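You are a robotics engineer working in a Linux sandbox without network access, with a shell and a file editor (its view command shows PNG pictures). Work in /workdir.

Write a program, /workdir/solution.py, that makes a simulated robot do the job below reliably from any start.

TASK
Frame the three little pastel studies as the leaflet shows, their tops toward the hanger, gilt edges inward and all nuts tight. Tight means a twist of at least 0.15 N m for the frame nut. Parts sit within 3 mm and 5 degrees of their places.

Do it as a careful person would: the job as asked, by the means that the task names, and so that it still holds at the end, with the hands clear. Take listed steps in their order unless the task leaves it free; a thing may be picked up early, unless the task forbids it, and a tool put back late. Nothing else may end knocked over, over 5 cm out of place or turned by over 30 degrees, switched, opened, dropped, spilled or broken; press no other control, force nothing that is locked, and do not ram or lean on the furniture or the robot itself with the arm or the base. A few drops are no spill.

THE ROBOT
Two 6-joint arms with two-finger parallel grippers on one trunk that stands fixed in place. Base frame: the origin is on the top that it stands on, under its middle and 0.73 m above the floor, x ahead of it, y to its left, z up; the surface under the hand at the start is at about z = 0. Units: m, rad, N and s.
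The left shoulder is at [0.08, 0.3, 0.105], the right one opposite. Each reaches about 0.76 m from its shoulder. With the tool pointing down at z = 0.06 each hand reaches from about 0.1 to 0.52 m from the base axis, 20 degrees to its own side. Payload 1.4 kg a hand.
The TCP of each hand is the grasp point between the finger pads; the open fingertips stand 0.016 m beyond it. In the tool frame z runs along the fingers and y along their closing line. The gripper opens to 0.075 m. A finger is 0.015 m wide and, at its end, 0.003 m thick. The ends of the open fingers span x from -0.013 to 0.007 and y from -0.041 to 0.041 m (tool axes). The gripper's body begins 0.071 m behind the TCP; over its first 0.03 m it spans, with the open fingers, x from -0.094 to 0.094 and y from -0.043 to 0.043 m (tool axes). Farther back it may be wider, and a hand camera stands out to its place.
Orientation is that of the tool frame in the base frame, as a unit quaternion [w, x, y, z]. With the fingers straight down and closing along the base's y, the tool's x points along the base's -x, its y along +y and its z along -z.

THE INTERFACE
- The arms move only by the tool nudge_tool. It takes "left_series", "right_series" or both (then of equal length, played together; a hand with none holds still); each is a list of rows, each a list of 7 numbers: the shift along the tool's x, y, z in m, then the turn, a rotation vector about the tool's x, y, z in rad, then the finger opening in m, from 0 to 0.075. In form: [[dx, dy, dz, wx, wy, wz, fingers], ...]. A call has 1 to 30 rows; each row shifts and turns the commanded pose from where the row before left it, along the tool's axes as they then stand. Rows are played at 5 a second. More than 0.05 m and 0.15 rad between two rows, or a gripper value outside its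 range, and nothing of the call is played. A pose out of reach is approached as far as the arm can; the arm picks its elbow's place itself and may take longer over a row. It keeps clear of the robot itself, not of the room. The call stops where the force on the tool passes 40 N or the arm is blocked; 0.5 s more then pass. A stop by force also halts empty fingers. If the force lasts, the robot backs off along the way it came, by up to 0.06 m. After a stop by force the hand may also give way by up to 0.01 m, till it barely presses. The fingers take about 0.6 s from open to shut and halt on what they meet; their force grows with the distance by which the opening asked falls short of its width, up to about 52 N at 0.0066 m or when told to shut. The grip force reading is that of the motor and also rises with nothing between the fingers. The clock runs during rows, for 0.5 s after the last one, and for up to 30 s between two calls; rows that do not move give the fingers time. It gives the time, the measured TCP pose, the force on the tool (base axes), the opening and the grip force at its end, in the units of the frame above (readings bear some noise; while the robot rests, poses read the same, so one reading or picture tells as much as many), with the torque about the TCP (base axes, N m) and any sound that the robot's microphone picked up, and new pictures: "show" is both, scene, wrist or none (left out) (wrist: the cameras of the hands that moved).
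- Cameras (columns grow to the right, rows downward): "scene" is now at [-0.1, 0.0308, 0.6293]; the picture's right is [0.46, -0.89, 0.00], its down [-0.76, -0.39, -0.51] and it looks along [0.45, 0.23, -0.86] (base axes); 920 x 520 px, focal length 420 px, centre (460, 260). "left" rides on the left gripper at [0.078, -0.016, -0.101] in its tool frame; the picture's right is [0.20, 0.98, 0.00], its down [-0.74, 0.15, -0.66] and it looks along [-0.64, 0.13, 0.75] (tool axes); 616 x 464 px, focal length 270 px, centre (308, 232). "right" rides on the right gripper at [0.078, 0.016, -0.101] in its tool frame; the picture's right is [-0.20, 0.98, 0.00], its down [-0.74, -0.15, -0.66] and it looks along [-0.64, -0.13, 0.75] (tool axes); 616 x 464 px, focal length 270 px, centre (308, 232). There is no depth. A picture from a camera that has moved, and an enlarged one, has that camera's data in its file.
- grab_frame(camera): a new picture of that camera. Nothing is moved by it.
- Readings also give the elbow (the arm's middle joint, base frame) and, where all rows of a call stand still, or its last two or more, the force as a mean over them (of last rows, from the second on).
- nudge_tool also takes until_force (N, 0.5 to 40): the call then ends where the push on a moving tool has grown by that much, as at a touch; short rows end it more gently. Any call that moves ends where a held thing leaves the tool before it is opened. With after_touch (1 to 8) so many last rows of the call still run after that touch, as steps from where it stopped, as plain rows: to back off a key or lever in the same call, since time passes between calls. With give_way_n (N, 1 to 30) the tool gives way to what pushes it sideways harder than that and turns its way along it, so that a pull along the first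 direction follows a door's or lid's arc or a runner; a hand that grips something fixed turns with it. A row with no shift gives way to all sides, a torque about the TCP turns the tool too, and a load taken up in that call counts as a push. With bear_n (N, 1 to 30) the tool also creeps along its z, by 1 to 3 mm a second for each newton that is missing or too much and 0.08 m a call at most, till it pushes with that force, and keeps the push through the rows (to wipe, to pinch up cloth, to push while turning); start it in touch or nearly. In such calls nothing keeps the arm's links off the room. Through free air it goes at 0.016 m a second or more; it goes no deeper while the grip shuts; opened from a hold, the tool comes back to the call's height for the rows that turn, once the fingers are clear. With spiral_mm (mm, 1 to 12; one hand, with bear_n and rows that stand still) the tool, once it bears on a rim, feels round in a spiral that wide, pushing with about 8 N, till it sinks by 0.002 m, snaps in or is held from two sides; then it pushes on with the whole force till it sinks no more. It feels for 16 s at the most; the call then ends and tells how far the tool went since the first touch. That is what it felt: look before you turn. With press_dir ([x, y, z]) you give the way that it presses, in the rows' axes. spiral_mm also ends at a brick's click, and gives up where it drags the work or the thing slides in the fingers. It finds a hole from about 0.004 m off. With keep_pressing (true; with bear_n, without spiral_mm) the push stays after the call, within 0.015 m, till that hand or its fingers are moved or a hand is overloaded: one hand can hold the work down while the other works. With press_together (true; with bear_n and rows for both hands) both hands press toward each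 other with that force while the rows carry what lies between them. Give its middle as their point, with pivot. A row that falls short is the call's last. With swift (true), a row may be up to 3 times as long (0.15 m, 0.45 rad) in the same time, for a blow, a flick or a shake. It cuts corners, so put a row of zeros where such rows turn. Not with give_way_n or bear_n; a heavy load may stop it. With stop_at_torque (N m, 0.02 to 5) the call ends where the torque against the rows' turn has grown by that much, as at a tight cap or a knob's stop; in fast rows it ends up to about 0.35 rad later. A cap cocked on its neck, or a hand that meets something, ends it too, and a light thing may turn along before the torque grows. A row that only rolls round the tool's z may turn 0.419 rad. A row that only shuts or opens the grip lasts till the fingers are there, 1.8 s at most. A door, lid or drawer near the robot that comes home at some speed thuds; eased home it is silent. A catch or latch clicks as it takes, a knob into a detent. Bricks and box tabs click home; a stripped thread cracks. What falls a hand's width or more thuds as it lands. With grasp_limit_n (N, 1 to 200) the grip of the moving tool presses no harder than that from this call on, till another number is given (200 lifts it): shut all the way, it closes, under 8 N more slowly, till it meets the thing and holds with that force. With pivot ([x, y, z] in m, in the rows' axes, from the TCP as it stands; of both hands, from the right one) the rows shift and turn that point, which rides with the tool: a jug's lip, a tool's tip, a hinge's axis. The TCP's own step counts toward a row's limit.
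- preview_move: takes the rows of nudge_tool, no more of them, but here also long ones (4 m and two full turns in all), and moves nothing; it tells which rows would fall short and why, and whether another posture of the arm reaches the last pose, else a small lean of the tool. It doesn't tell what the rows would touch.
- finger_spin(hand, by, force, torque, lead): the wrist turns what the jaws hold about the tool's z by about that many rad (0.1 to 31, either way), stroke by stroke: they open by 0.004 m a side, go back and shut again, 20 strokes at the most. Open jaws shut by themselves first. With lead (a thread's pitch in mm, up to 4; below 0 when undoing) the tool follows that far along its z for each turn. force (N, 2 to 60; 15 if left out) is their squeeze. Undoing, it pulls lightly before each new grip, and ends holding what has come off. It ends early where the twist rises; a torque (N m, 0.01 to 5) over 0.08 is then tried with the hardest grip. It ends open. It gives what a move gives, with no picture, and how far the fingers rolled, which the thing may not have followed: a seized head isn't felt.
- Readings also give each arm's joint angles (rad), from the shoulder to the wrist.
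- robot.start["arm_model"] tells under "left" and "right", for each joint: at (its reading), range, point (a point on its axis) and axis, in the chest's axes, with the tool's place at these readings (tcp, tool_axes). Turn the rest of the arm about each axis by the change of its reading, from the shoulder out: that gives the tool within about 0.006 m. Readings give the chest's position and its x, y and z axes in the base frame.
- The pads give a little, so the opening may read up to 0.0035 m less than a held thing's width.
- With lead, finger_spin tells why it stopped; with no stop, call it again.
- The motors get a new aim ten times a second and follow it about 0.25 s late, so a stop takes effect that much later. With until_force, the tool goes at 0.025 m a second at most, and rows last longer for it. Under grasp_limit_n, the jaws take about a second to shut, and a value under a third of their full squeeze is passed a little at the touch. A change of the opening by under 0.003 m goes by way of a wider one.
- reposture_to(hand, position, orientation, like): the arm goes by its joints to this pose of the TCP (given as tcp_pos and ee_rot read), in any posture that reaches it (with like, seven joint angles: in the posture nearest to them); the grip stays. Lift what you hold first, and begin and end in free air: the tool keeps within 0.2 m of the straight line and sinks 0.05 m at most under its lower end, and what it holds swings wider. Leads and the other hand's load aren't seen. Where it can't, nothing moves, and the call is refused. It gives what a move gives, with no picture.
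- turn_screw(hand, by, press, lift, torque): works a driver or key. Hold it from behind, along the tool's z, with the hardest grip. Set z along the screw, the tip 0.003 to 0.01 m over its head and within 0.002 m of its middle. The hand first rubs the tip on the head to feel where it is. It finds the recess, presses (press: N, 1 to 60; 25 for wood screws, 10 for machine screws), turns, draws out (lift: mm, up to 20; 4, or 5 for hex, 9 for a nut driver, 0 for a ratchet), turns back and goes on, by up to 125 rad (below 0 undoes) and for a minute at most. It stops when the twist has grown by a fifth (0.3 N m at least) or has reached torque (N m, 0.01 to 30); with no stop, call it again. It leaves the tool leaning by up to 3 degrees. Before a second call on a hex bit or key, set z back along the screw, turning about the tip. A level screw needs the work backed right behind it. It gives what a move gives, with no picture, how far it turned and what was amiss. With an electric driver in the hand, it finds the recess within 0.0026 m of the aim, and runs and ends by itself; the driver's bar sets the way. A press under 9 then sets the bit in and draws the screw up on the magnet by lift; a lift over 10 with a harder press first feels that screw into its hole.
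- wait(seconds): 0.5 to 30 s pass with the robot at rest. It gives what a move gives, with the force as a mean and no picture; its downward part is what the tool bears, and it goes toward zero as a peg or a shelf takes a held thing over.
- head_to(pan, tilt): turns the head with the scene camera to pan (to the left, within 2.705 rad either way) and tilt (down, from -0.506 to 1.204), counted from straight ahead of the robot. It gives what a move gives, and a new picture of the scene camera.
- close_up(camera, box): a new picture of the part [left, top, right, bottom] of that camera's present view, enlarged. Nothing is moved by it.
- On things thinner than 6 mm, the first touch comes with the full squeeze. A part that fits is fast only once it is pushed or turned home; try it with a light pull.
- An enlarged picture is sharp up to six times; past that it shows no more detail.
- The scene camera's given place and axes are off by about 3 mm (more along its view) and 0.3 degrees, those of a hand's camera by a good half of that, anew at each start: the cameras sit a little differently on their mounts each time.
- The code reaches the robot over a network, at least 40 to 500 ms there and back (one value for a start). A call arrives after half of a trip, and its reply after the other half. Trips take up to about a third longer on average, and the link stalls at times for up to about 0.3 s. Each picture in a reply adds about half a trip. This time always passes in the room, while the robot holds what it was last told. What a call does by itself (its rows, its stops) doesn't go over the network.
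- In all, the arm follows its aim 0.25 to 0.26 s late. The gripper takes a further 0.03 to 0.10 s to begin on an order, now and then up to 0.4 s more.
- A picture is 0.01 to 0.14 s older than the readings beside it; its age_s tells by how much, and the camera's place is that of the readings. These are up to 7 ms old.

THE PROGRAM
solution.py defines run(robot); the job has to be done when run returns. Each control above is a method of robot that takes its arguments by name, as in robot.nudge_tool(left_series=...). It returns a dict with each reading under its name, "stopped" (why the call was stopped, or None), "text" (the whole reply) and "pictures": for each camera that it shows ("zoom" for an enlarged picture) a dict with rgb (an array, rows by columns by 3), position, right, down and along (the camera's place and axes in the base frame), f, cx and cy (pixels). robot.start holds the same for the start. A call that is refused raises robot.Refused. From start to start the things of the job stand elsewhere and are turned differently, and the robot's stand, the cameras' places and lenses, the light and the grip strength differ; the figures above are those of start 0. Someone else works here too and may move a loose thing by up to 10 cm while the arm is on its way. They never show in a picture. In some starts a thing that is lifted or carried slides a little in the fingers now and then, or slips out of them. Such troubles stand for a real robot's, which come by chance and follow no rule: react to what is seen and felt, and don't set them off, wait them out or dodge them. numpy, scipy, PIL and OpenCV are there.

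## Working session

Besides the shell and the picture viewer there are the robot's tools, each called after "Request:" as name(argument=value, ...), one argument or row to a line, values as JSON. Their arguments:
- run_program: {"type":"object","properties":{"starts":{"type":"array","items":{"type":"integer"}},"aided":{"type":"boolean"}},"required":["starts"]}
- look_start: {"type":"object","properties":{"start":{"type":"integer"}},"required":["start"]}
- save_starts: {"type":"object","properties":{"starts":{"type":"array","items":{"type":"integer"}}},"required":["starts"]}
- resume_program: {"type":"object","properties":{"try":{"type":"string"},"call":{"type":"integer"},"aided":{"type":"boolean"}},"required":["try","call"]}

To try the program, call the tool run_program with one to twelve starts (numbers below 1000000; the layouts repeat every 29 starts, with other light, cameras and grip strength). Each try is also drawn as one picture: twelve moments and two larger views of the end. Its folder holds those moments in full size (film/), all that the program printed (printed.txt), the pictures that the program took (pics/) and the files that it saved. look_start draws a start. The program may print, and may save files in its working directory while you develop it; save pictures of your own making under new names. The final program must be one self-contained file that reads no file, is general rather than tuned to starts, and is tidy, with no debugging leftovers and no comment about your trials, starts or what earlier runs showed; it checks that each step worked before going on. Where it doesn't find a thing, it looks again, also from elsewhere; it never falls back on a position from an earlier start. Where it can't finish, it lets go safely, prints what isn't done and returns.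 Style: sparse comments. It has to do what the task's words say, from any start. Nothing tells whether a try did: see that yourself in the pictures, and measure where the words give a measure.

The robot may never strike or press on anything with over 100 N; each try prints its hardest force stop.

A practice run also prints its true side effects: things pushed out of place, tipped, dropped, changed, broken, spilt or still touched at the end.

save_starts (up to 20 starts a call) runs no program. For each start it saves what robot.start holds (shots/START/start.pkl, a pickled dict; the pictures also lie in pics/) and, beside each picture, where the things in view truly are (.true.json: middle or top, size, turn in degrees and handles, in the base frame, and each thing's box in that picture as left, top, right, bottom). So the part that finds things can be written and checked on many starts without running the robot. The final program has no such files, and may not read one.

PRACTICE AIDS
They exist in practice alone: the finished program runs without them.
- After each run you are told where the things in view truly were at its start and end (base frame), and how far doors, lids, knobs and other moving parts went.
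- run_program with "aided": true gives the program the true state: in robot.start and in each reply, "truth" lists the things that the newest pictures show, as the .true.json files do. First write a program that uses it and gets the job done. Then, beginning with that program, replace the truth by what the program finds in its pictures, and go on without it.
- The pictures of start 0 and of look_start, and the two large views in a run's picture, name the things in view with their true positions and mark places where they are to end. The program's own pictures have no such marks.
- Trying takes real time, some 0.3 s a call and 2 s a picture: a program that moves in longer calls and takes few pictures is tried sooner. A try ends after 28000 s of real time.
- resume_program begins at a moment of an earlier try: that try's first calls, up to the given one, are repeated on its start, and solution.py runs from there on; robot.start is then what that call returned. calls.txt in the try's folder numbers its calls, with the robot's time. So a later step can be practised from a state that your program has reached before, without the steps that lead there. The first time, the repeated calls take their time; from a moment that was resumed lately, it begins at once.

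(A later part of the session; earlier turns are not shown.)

```bash
cd /workdir; ls; wc -l src/*.py dev/*.py; cat solution.py; cat dev/dbg.py; cat dev/lib.py
```

```text
dev
pics
runs
shots
solution.py
src
start0
  103 src/a_geom.py
  214 src/b_shapes.py
  212 src/c_fit.py
   71 src/d_arm.py
   71 src/e_room.py
  122 src/f_find.py
  153 src/g_hand.py
  102 src/h_bench.py
  147 src/i_plan.py
  128 src/j_job.py
   49 dev/dbg.py
   15 dev/fake.py
   46 dev/kin.py
   32 dev/lib.py
   17 dev/mont.py
   29 dev/mv.py
    9 dev/surv.py
   25 dev/t_a.py
   16 dev/t_b.py
   32 dev/t_c.py
   31 dev/t_d.py
   17 dev/t_e.py
   23 dev/t_find.py
   41 dev/t_glz.py
   26 dev/vis.py
 1731 total
import sys; sys.path.insert(0,'/workdir/dev')
from dbg import *
def run(robot):
    robot=begin(robot); job=Job(robot); b=job.bench; h=b.hand
    t0=time.time()
    b.first_survey(); job.warm_up(); checkpoint(job,'warm')
    for slot in job.slots[:3]:
        part=next(p for p in b.parts if p.name==slot.name)
        c,grip,goal=job.plan.grip_for(part.shape,part.pose,goals_of(slot,b.back.pose),slot.entry+12*MM,lambda:b.relief(part))
        log('PLAN',slot.name,c,fmt(grip),fmt(goal))
        job.place(slot,part,grip,goal); truth('study','back'); checkpoint(job,slot.name)
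    log('real',time.time()-t0)
"""dev hooks: logging, overlays, checkpoints"""
import lib
from lib import *
import os, copyreg
LOG=open('log.txt','w')
def log(*a): print(*a,file=LOG,flush=True)
lib.log=log
class Spy:
    def __init__(s,robot): s.r=robot; s.start=robot.start; s.Refused=robot.Refused; s.n=0; s.truth=robot.start.get('truth'); s.last=None; s.pics=0
    def __getattr__(s,name):
        def call(**kw):
            r=getattr(s.r,name)(**kw); s.n+=1; s.last=r; s.pics+=len(r.get('pictures') or {})
            if r.get('truth'): s.truth=r['truth']
            extra=[l for l in r['text'].split('\n') if l.strip() and not l.startswith(('left_','right_','clock','chest','head','left joints','right joints'))]
            if name not in('grab_frame','close_up') and (r['stopped'] or extra): log('   #%d'%s.n,name,'stopped=',r['stopped'],' / '.join(extra)[:400])
            return r
        return call
SPY=[None]
_fit=lib.fit
def fit2(views,fitted,bodies,priors,reach,tries=0):
    before={b:b.local.copy() for b in priors}
    cov=_fit(views,fitted,bodies,priors,reach,tries)
    if sys._getframe(1).f_code.co_name=='search': return cov
    n=SPY[0].n
    log(' fit#%d %s reach %.0f'%(n,sys._getframe(1).f_code.co_name,reach*1e3),' '.join('%s:%.2f/%d'%(b.name[:1]+b.name.split()[-1][:3],b.support,b.seen) for b in fitted if b.seen>8))
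    if len(priors)<6:
        for k,b in enumerate(priors):
            log('     ',b.name,'moved',fd(gap(b.pose@inv(b.local)@before[b],b.pose)),'sd',fd(np.sqrt(np.diag(cov))[6*k:6*k+6]),fmt(b.pose))
    for k,v in enumerate(views):
        Image.fromarray(draw(v,fitted,bodies,1.5 if v.rgb.shape[1]<700 else 1)).save('f%03d_%d.jpg'%(n,k),quality=88)
    return cov
import sys
lib.fit=fit2
SHAPES={s.name:s for s in (BACK,STUDY,GLAZING,NUT,LEAFLET,REST,LONG_SPACER,SHORT_SPACER,LONG_MOULDING,SHORT_MOULDING)}
class P(pickle.Pickler):
    def persistent_id(s,o):
        if isinstance(o,Shape): return o.name
        if isinstance(o,Spy): return 'robot'
def checkpoint(job,tag):
    P(open('ck_%03d.pkl'%SPY[0].n,'wb')).dump(job); log('CHECKPOINT',SPY[0].n,tag,'t=%.0f'%(SPY[0].last or {}).get('clock',0),'pics',SPY[0].pics)
def restore(path,robot):
    class U(pickle.Unpickler):
        def persistent_load(s,i): return robot if i=='robot' else SHAPES[i]
    robot.n=int(path.split('ck_')[1][:-4])
    return U(open(path,'rb')).load()
def begin(robot):
    SPY[0]=Spy(robot); return SPY[0]
def truth(*names):
    log('  truth',[(t['name'][-12:],t['centre'],t['yaw'],t['tilt']) for t in SPY[0].truth or [] if any(n in t['name'] for n in names)])
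import glob, json, pickle, time
for _f in sorted(glob.glob('/workdir/src/[a-z]_*.py')):
    exec(compile(open(_f).read(),_f,'exec'))
from PIL import Image
np.set_printoptions(precision=4,suppress=True,linewidth=200)
def save(a,n='/tmp/m.png'): Image.fromarray(np.clip(a,0,255).astype(np.uint8)).save(n)
def load(path):
    p=json.load(open(path.replace('.png','')+'.json')); p={k:(np.array(v) if isinstance(v,list) else v) for k,v in p.items()}
    p['rgb']=np.array(Image.open(path.replace('.png','')+'.png').convert('RGB')); return p
def draw(view,fitted,bodies,k=1,gamma=0.8):
    im=cv2.resize((255*(view.rgb/255.)**gamma).astype(np.uint8),None,fx=k,fy=k,interpolation=cv2.INTER_CUBIC)
    for b in fitted:
        e=edge_evidence(view,b,bodies,2*MM)
        if not e: continue
        uv=view.project(e['X']); ok=((e['strength']*np.exp(-0.5*(e['at']/1.3)**2)).max(1))>0.2
        for (u,v),o in zip(uv,ok): cv2.circle(im,(int(((u+.5)*k-.5)*16),int(((v+.5)*k-.5)*16)),14,(0,255,0) if o else (255,0,0),-1,cv2.LINE_AA,4)
    return im
SH={'frame back':BACK,'long spacer':LONG_SPACER,'short spacer':SHORT_SPACER,'long moulding':LONG_MOULDING,'short moulding':SHORT_MOULDING,'glazing sheet':GLAZING,'frame nut':NUT}
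def truth_bodies(things):
    out=[]
    for t in things:
        s=SH.get(t['name'],STUDY if 'study' in t['name'] else None)
        if s is None: continue
        yaw=t['yaw']*DEG+(np.pi if s in (BACK,STUDY) else 0)
        M=flat(t['centre'][0],t['centre'][1],t['foot_top_z'][0],yaw)
        if s is BACK: M=M@frame(None,[0,0.0115,0])
        out.append(Body(s,M,t['name']))
    return out
def qpose(r,h='left'):
    q=r[h+'_ee_rot']; return frame(Rotation.from_quat([q[1],q[2],q[3],q[0]]).as_matrix(),r[h+'_tcp_pos'])
def fmt(M): return '[%.1f %.1f %.1f | yaw %.2f lean %.2f]'%(*(M[:3,3]*1000),yaw_of(M)/DEG,lean_of(M)/DEG)
def fd(d): return '[%s | %s]'%(' '.join('%.1f'%(x*1000) for x in d[:3]),' '.join('%.2f'%(x/DEG) for x in d[3:]))
```

```bash
cd /workdir; cat src/a_geom.py src/b_shapes.py src/c_fit.py
```

```text
"""Frames three pastel studies with the left arm, guided by the scene and hand cameras."""
import functools
import itertools

import cv2
import numpy as np
from scipy.linalg import block_diag
from scipy.spatial import ConvexHull
from scipy.spatial.transform import Rotation

MM = 0.001
DEG = np.pi / 180
UP = np.array([0.0, 0.0, 1.0])


# ---------------------------------------------------------------- rigid motions

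def turn(v):
    return cv2.Rodrigues(np.array(v, float))[0]


def turn_of(R):
    return Rotation.from_matrix(R).as_rotvec()


def about_z(a):
    return turn([0, 0, a])


def frame(R=None, p=None):
    M = np.eye(4)
    if R is not None:
        M[:3, :3] = R
    if p is not None:
        M[:3, 3] = p
    return M


def inv(M):
    return frame(M[:3, :3].T, -M[:3, :3].T @ M[:3, 3])


def carry(M, X):
    return np.asarray(X, float) @ M[:3, :3].T + M[:3, 3]


def square(R):
    U, _, V = np.linalg.svd(R)
    return U @ V


def flat(x, y, z, yaw=0.0):
    return frame(about_z(yaw), [x, y, z])


def yaw_of(M):
    return np.arctan2(M[1, 0] - M[0, 1], M[0, 0] + M[1, 1])


def lean_of(M):
    return np.arccos(np.clip(M[2, 2], -1, 1))


def wrap(a):
    return (a + np.pi) % (2 * np.pi) - np.pi


def moved(M, d):
    """M shifted by d[:3] and turned about its own origin by d[3:], in base axes."""
    d = np.asarray(d, float)
    return frame(turn(d[3:]) @ M[:3, :3] if len(d) > 3 else M[:3, :3], M[:3, 3] + d[:3])


def gap(A, B):
    """The d for which moved(A, d) is B."""
    return np.r_[B[:3, 3] - A[:3, 3], turn_of(B[:3, :3] @ A[:3, :3].T)]


def raised(M, h):
    M = np.array(M)
    M[..., 2, 3] += h
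    return M


def swung(M, v, centre):
    """M turned by the rotation vector v about the point centre."""
    R = turn(v)
    return frame(R, centre - R @ centre) @ M


def between(A, B, step=0.015):
    """Poses along the straight way from A to B, without A."""
    d = gap(A, B)
    count = int(max(norm(d[:3]), norm(d[3:]) * 0.15) / step) + 1
    return np.array([moved(A, d * (k + 1) / count) for k in range(count)])


def norm(v):
    return np.linalg.norm(v, axis=-1)


def unit(v):
    return v / np.maximum(norm(v), 1e-12)[..., None]
# ---------------------------------------------------------------- shapes of the parts

BRIGHT = np.array([0.33, 0.34, 0.33])
YELLOW = np.array([0.55, 0.3, -0.85])
ANY = np.zeros(3)


class Solid:
    """A convex lump, for sight lines and clearances."""

    def __init__(self, corners):
        self.corners = np.array(corners, float)
        planes = ConvexHull(self.corners).equations
        self.planes = planes[np.unique(planes.round(5), axis=0, return_index=True)[1]]

    def hides(self, eye, X, slack=-0.3 * MM):
        n, d = self.planes[:, :3], self.planes[:, 3] - slack
        a, b = eye @ n.T + d, X @ n.T + d
        t = a / np.where(np.abs(a - b) < 1e-12, 1e-12, a - b)
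        enter = np.where((a > 0) & (b <= 0), t, 0).max(1)
        leave = np.where((a <= 0) & (b > 0), t, 1).min(1)
        return (enter < leave) & ~((a > 0) & (b > 0)).any(1)

    def distance(self, X):
        return (X @ self.planes[:, :3].T + self.planes[:, 3]).max(-1)


def block(x, y, z):
    return Solid([[a * MM, b * MM, c * MM] for a in x for b in y for c in z])


def post(x, y, r, z, sides=8):
    return Solid([[(x + r * np.cos(a)) * MM, (y + r * np.sin(a)) * MM, c * MM]
                  for a in np.arange(sides) * 2 * np.pi / sides for c in z])


class Shape:
    """Solids and edge samples in mm; the origin is the middle of the underside."""

    def __init__(self, name, length, width, height):
        self.name = name
        self.size = np.array([length, width, height]) * MM
        self.solids, self.rows, self.holes = [], [], np.zeros((0, 3))

    def sample(self, p, along, inward, colour, span, faces=(0, 0, 0, 0, 0, 0), weight=1.0, flank=0.0):
        self.rows.append(np.r_[np.array(p) * MM, along, inward, colour, faces, span * MM, weight, flank * MM])

    def line(self, a, b, inward, colour, **more):
        a, b = np.array(a, float), np.array(b, float)
        n = max(2, int(norm(b - a) / (3 if norm(b - a) < 40 else 5)))
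        for k in range(n):
            self.sample(a + (b - a) * (k + 1) / (n + 1), unit(b - a), inward, colour, norm(b - a) / n, **more)

    def rectangle(self, x, y, z, colour, **more):
        for k, s in enumerate((1, -1)):
            self.line([x[0], y[k], z], [x[1], y[k], z], [0, s, 0], colour, **more)
            self.line([x[k], y[0], z], [x[k], y[1], z], [s, 0, 0], colour, **more)

    def circle(self, x, y, z, r, colour, face=0, n=16, **more):
        for a in np.arange(n) * 2 * np.pi / n:
            out = np.array([np.cos(a), np.sin(a), 0])
            faces = np.r_[out, UP * face] if face else np.zeros(6)
            self.sample([x, y, z] + r * out, np.cross(UP, out), -out - UP * face, colour,
                        2 * np.pi * r / n, faces=faces, **more)

    def outline(self, x, y, z, colour, skip=None, **more):
        """The edges of a block, counted only where they bound its silhouette."""
        span, axes = np.array([x, y, z], float), np.eye(3)
        for k in range(3):
            i, j = (k + 1) % 3, (k + 2) % 3
            for u in (0, 1):
                for v in (0, 1):
                    a, b = np.zeros(3), np.zeros(3)
                    a[k], b[k] = span[k]
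                    a[i] = b[i] = span[i, u]
                    a[j] = b[j] = span[j, v]
                    if skip is None or not skip(*(a + b) / 2):
                        n1, n2 = axes[i] * (2 * u - 1), axes[j] * (2 * v - 1)
                        self.line(a, b, -n1 - n2, colour, faces=np.r_[n1, n2], **more)

    def rod(self, x, y, r, z, **more):
        """An upright cylinder, whose two flanks move with the viewer."""
        for flank in both(r):
            self.line([x, y, z[0]], [x, y, z[1]], [0, 0, 0], ANY, flank=flank, **more)

    def bore(self, places, z, r=3.2):
        self.holes = np.array([[x, y, 0] for x, y in places]) * MM
        for x, y in places:
            self.circle(x, y, z, r, -BRIGHT, weight=2.0)

    def done(self):
        rows = np.array(self.rows)
        self.p, self.along, self.inward, self.colour, self.n1, self.n2 = np.split(rows[:, :18], 6, axis=1)
        self.span, self.weight, self.flank = rows[:, 18:].T
        self.corners = np.vstack([s.corners for s in self.solids]) if self.solids else self.p
        return self


def both(v):
    return -v, v


MAT = 9 * MM
BOARD, POCKET_DEPTH, STUD_TOP, PIN_TOP = 12, 3, 60, 26
STUDS = [(x, y) for x in both(125) for y in both(68)]
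PINS = [(x, y) for x in both(125) for y in both(35)]
POCKETS = {'pear': -74, 'birch': 0, 'hill': 74}


def make_back():
    s = Shape('back', 270, 156, BOARD)
    s.solids = [block(both(135), both(78), (0, BOARD - POCKET_DEPTH))]
    s.solids += [post(x, y, 2.4, (BOARD, STUD_TOP), 6) for x, y in STUDS]
    s.solids += [post(x, y, 2.4, (BOARD, PIN_TOP), 6) for x, y in PINS]
    s.solids += [post(0, -90, 12, (0, 6))]
    s.circle(0, -90, 4, 12, YELLOW)
    for x, y in STUDS:
        s.rod(x, y, 2.5, (BOARD + 2, STUD_TOP - 2))
    s.rectangle(both(135), both(78), BOARD, BRIGHT)
    for x in POCKETS.values():
        s.rectangle((x - 26.7, x + 26.7), both(43.2), BOARD, -BRIGHT, weight=0.7)
    return s.done()


def make_study():
    s = Shape('study', 52, 85, 15)
    s.solids = [block(both(26), both(42.5), (0, 15))]
    s.rectangle(both(26), both(42.5), 15, ANY)
    s.outline(both(26), both(42.5), (0, 15), ANY, skip=lambda x, y, z: z > 14, weight=0.7)
    return s.done()


def make_spacer(name, length, hole):
    s = Shape(name, length, 20, 18)
    s.solids = [block(both(length / 2), both(10), (0, 18))]
    s.rectangle(both(length / 2), both(10), 18, BRIGHT)
    s.bore([(x, 0) for x in both(hole)], 18)
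    return s.done()


def make_moulding(name, length, hole, lap):
    """lap is the height range of the halved ends; the gilt strip lies toward +y."""
    s = Shape(name, length, 28, 14)
    mid = length / 2 - 29
    s.solids = [block(both(mid), both(14), (0, 14)), block(both(length / 2), both(14), lap)]
    s.outline(both(mid), both(14), (0, 14), -BRIGHT, skip=lambda x, y, z: abs(x) > 1 or y > 0 and z > 13)
    for ends in ((-length / 2, -mid), (mid, length / 2)):
        s.outline(ends, both(14), lap, -BRIGHT, skip=lambda x, y, z: abs(x) < mid + 1)
    s.rectangle(both(mid), (9, 14), 14, YELLOW, weight=1.5)
    s.bore([(x, 0) for x in both(hole)], lap[1])
    return s.done()


def make_glazing():
    s = Shape('glazing', 270, 156, 3)
    s.solids = [block(both(135), both(78), (0, 3))]
    for x, y in STUDS:
        s.circle(x, y, 3, 6, BRIGHT, n=24, weight=2.0)
    s.bore(STUDS, 3)
    return s.done()


def make_nut():
    s = Shape('nut', 24, 24, 14)
    s.solids = [post(0, 0, 11.3, (4, 14), 12), post(0, 0, 8, (0, 4))]
    s.circle(0, 0, 13.6, 11.7, YELLOW, face=1, n=32)
    s.circle(0, 0, 4, 11.7, YELLOW, face=-1, n=32)
    s.bore([(0, 0)], 14, 3.4)
    return s.done()


def make_leaflet():
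    """The origin is the middle of the foot; the sheet leans back toward -y."""
    s = Shape('leaflet', 420, 152, 263)
    s.solids = [Solid([[x * MM, y * MM, z * MM] for x in both(210) for y, z in ((0, 0), (-152, 0), (-152, 263))])]
    s.line([-210, 0, 0], [210, 0, 0], [0, -0.5, 0.87], BRIGHT, weight=0.3)
    s.line([-210, -152, 263], [210, -152, 263], [0, 0.5, -0.87], BRIGHT, weight=0.3)
    for x in both(210):
        s.line([x, 0, 0], [x, -152, 263], [-np.sign(x), 0, 0], BRIGHT, weight=0.3)
    return s.done()


def make_rest():
    s = Shape('rest', 160, 70, 26)
    s.solids = [block(both(80), both(35), (0, 26))]
    s.rectangle(both(80), both(35), 26, ANY)
    return s.done()


BACK, STUDY, GLAZING, NUT = make_back(), make_study(), make_glazing(), make_nut()
LEAFLET, REST = make_leaflet(), make_rest()
LONG_SPACER = make_spacer('long spacer', 270, 125)
SHORT_SPACER = make_spacer('short spacer', 114, 35)
LONG_MOULDING = make_moulding('long moulding', 278, 125, (0, 7))
SHORT_MOULDING = make_moulding('short moulding', 164, 68, (7, 14))

PALM = block((-84, -4), both(45), (-92, -66))
LENS = Solid([np.array([0.085, -0.0175, -0.109]) + 0.016 * (a * np.array([0.2, 0.98, 0])
              + b * np.array([-0.74, 0.15, -0.66]) + 0.6 * c * np.array([-0.64, 0.13, 0.75]))
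              for a in both(1) for b in both(1) for c in both(1)])
STRUT = Solid([[x * MM, (y + dy) * MM, (z + dz) * MM] for x, y, z in ((-20, 0, -135), (82, -17, -120))
               for dy in both(7) for dz in both(7)])


WRIST = post(-44, 0, 36, (-200, -92))


def fingers(opening):
    """Two wedges and their slides, in the tool's frame."""
    h = opening / MM / 2
    wedge = [(6, 0, 17), (-3, 0, 17), (6, 3, 17), (-3, 3, 17), (-14, 0, 2), (9, 0, -66), (-44, 0, -66),
             (-44, 0, -50), (9, 26, -50), (9, 26, -66), (-44, 26, -66)]
    solids = [Solid([[x * MM, s * (h + y) * MM, z * MM] for x, y, z in wedge]) for s in both(1)]
    return solids + [block((-44, 9), (h - 38, h + 26), (-76, -63)), block((-92, -40), (-h - 26, 38 - h), (-76, -63))]
# ---------------------------------------------------------------- fitting shapes to pictures

class Body:
    """A thing's pose, kept relative to the parent that it rides on, if any."""

    def __init__(self, shape, pose, name=''):
        self.shape, self.local, self.parent = shape, pose, None
        self.name = name or (shape.name if shape else '')
        self.support, self.seen = 0.0, 0.0

    @property
    def pose(self):
        return self.local if self.parent is None else self.parent.pose @ self.local

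    @pose.setter
    def pose(self, M):
        self.local = M if self.parent is None else inv(self.parent.pose) @ M

    def attach(self, parent):
        pose = self.pose
        self.parent = parent
        self.pose = pose

    def rides(self, other):
        return self is other or self.parent is not None and self.parent.rides(other)


class View:
    """A picture whose camera rides on the body mount, at offset."""

    def __init__(self, picture, mount, offset=np.eye(4), blockers=()):
        self.rgb = picture['rgb']
        self.soft = cv2.GaussianBlur(self.rgb.astype(np.float32), (0, 0), 0.9)
        self.f, self.centre = picture['f'], np.array([picture['cx'], picture['cy']]) - 0.5
        self.mount, self.offset, self.blockers = mount, offset, list(blockers)

    @property
    def pose(self):
        return self.mount.pose @ self.offset

    def project(self, X):
        d = carry(inv(self.pose), X)
        return self.centre + self.f * d[..., :2] / np.maximum(d[..., 2:], 1e-3)

    def inside(self, X, border=2):
        uv = self.project(X)
        return ((uv > border) & (uv < np.array(self.rgb.shape[1::-1]) - 1 - border)).all(-1)

    def colours(self, uv):
        uv = np.asarray(uv, np.float32)
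        grid = uv.reshape(uv.shape[0], -1, 2)
        return cv2.remap(self.soft, grid[..., 0], grid[..., 1], cv2.INTER_LINEAR,
                         borderMode=cv2.BORDER_REPLICATE).reshape(uv.shape[:-1] + (3,))

    def clear(self, X, bodies):
        """Which of the points X are in the picture and hidden by nothing."""
        free, eye = self.inside(X), self.pose[:3, 3]
        lumps = [(b.pose, b.shape.solids, -0.3 * MM) for b in bodies if b.shape is not GLAZING]
        lumps += [(carrier.pose, solids, slack) for carrier, solids, slack in self.blockers]
        for pose, solids, slack in lumps:
            back = inv(pose)
            local, origin = carry(back, X), carry(back, eye)
            for solid in solids:
                if free.any():
                    free[free] = ~solid.hides(origin, local[free], slack)
        return free


def camera_pose(picture):
    return frame(square(np.c_[picture['right'], picture['down'], picture['along']]), picture['position'])


def edge_evidence(view, body, bodies, reach):
    """For each visible edge sample, the strongest image edges across it within reach (m)."""
    s, R, C = body.shape, body.pose[:3, :3], view.pose
    X = carry(body.pose, s.p)
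    sight = unit(C[:3, 3] - X) @ R
    bulge = unit(np.cross(s.along, sight)) * s.flank[:, None]
    X, inward = X + bulge @ R.T, s.inward - unit(bulge)
    a, b = (s.n1 * sight).sum(1), (s.n2 * sight).sum(1)
    keep = np.flatnonzero((a * b < 0) | ~s.n1.any(1))
    keep = keep[view.clear(X[keep], bodies)] if len(keep) else keep
    if len(keep) < 3:
        return None
    X = X[keep]
    uv = view.project(X)
    step = view.project(X + s.along[keep] @ R.T * 0.1 * MM) - uv
    along = unit(step)
    across = np.c_[-along[:, 1], along[:, 0]]
    d = carry(inv(C), X)
    scale = view.f / d[:, 2]
    slope = (np.c_[across, -(across * d[:, :2]).sum(1) / d[:, 2]] * scale[:, None]) @ C[:3, :3].T
    sense = np.sign((slope * (inward[keep] @ R.T)).sum(1))
    length = norm(step) / (0.1 * MM) * s.span[keep]
    half = int(np.clip(reach * np.percentile(scale, 70), 4, 70))
    sideways = np.linspace(-0.4, 0.4, 5)[None, :] * np.clip(length, 1, 10)[:, None]
    grid = (uv[:, None, None] + np.arange(-half - 2, half + 3)[None, :, None, None] * across[:, None, None]
            + sideways[:, None, :, None] * along[:, None, None])
    profile = view.colours(grid).mean(2)
    change = (profile[:, 2:] - profile[:, :-2]) / 2
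    colour = s.colour[keep]
    signed = (change * colour[:, None]).sum(2) * sense[:, None]
    g = np.where(colour.any(1)[:, None], signed, norm(change) / np.sqrt(3))
    left, mid, right = g[:, :-2], g[:, 1:-1], g[:, 2:]
    peak = np.where((mid > left) & (mid >= right) & (mid > 0.8), mid, 0)
    best = np.argsort(-peak, axis=1)[:, :6]
    pick = lambda v: np.take_along_axis(v, best, 1)
    fine = 0.5 * pick(left - right) / np.minimum(pick(left - 2 * mid + right), -1e-6)
    height = pick(peak)
    strength = height / (height + 3.0) * np.sqrt(height / np.maximum(height[:, :1], 1e-6)).clip(0.45, 1)
    return dict(view=view, body=body, X=X, slope=slope, scale=scale, index=keep,
                at=best - half + np.clip(fine, -0.5, 0.5), strength=strength,
                weight=s.weight[keep] * np.minimum(1, length / 6))


class Problem:
    """Edge evidence, linear in the motions of the free bodies."""

    def __init__(self, views, fitted, bodies, free, reach):
        self.found = [e for v in views for b in fitted for e in [edge_evidence(v, b, bodies, reach)] if e]
        rows = []
        for e in self.found:
            J = np.zeros((len(e['X']), 6 * len(free)))
            for k, b in enumerate(free):
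                sign = e['body'].rides(b) - e['view'].mount.rides(b)
                if sign:
                    J[:, 6 * k:6 * k + 6] = sign * np.c_[e['slope'], np.cross(e['X'] - b.pose[:3, 3], e['slope'])]
            rows.append(J)
        if rows:
            self.J = np.vstack(rows)
            for key in ('at', 'strength', 'weight', 'scale'):
                setattr(self, key, np.concatenate([e[key] for e in self.found]))
            self.noise = np.hypot(0.5, 0.15 * MM * self.scale)

    def match(self, d, blur):
        """Per sample: how well an image edge agrees after the motion d, and where that edge is."""
        width = np.hypot(2 * self.noise, blur * self.scale)
        fit = self.strength * np.exp(-0.5 * ((self.at - (self.J @ d)[:, None]) / width[:, None]) ** 2)
        k = fit.argmax(1)
        rows = np.arange(len(k))
        return fit[rows, k], self.at[rows, k], width

    def settle(self, d, mean, stiffness, blurs):
        for blur in blurs:
            fit, at, width = self.match(d, blur)
            w = fit * self.weight / width ** 2
            information = (self.J * w[:, None]).T @ self.J
            d = np.linalg.solve(information + stiffness, self.J.T @ (w * at) + stiffness @ mean)
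        score = self.match(d, blurs[-1])[0] @ self.weight - 0.5 * (d - mean) @ stiffness @ (d - mean)
        return score, d, information

    def candidates(self, mean, spread, blur, tries, rng):
        """The best of many motions drawn from the prior."""
        some = rng.permutation(len(self.J))[:500]
        offsets = np.arange(-90, 91)
        width = np.hypot(2 * self.noise, blur * self.scale)[some, None, None]
        table = (self.strength[some, :, None] * np.exp(-0.5 * ((self.at[some, :, None] - offsets) / width) ** 2)).max(1)
        table *= self.weight[some, None]
        draws = mean + (rng.standard_normal((tries, len(mean))) * rng.uniform(0.3, 1.3, (tries, 1))) @ spread.T
        for shrink in (0.3, 0.12, 0):
            shift = np.clip(np.rint(draws @ self.J[some].T).astype(int) + 90, 0, 180)
            best = draws[np.argsort(-table[np.arange(len(some)), shift].sum(1))[:24]]
            noise = rng.standard_normal((24 * 40, len(mean))) @ spread.T * shrink
            draws = np.vstack([best, np.repeat(best, 40, 0) + noise])
        return list(best[::2])


def fit(views, fitted, bodies, priors, reach, tries=0):
    """Moves the bodies in priors {body: covariance}, parents first, till the fitted ones match the views.

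    Sets each fitted body's support (share of its visible edges found) and seen (their amount),
    and returns the covariance of the poses."""
    free = list(priors)
    expected = [b.local for b in free]
    spread = np.linalg.cholesky(block_diag(*priors.values()))
    stiffness = np.linalg.inv(spread @ spread.T)
    rng, information = np.random.default_rng(0), 0 * stiffness
    for b in fitted:
        b.support = b.seen = 0.0
    stages = [(reach, tries), (max(reach / 3, 2.5 * MM), 0), (2 * MM, 0)]
    for span, count in stages[0 if tries or reach > 3 * MM else 1:]:
        problem = Problem(views, fitted, bodies, free, span)
        if not problem.found:
            return spread @ spread.T
        mean = np.concatenate([gap(b.pose, b.pose @ inv(b.local) @ M) for b, M in zip(free, expected)])
        blur = min(span / 5, 2.5 * MM)
        starts = [0 * mean] + (problem.candidates(mean, spread, blur, count, rng) if count else [])
        blurs = np.r_[blur, blur, blur, blur / 2, blur / 2, blur / 4, blur / 4, 0, 0] if span > 2 * MM else np.zeros(5)
        _, d, information = max((problem.settle(d, mean, stiffness, blurs) for d in starts), key=lambda r: r[0])
        for k, b in enumerate(free):
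            b.pose = moved(b.pose, d[6 * k:6 * k + 6])
    agree = np.minimum(problem.match(d, 0.2 * MM)[0] / 0.45, 1)
    for e, a in zip(problem.found, np.split(agree, np.cumsum([len(e['X']) for e in problem.found]))):
        e['body'].support += a @ e['weight']
        e['body'].seen += e['weight'].sum()
    for b in fitted:
        b.support /= max(b.seen, 1e-6)
    return np.linalg.inv(information + stiffness)


def lying(shift, yaw, lift=0.01 * MM, lean=0.005 * DEG):
    return np.diag([shift, shift, lift, lean, lean, yaw]) ** 2


def loose(shift, angle):
    return np.diag([shift] * 3 + [angle] * 3) ** 2


def in_axes(M, cov):
    """A covariance given in the axes of M, in base axes."""
    R = block_diag(M[:3, :3], M[:3, :3])
    return R @ cov @ R.T
```

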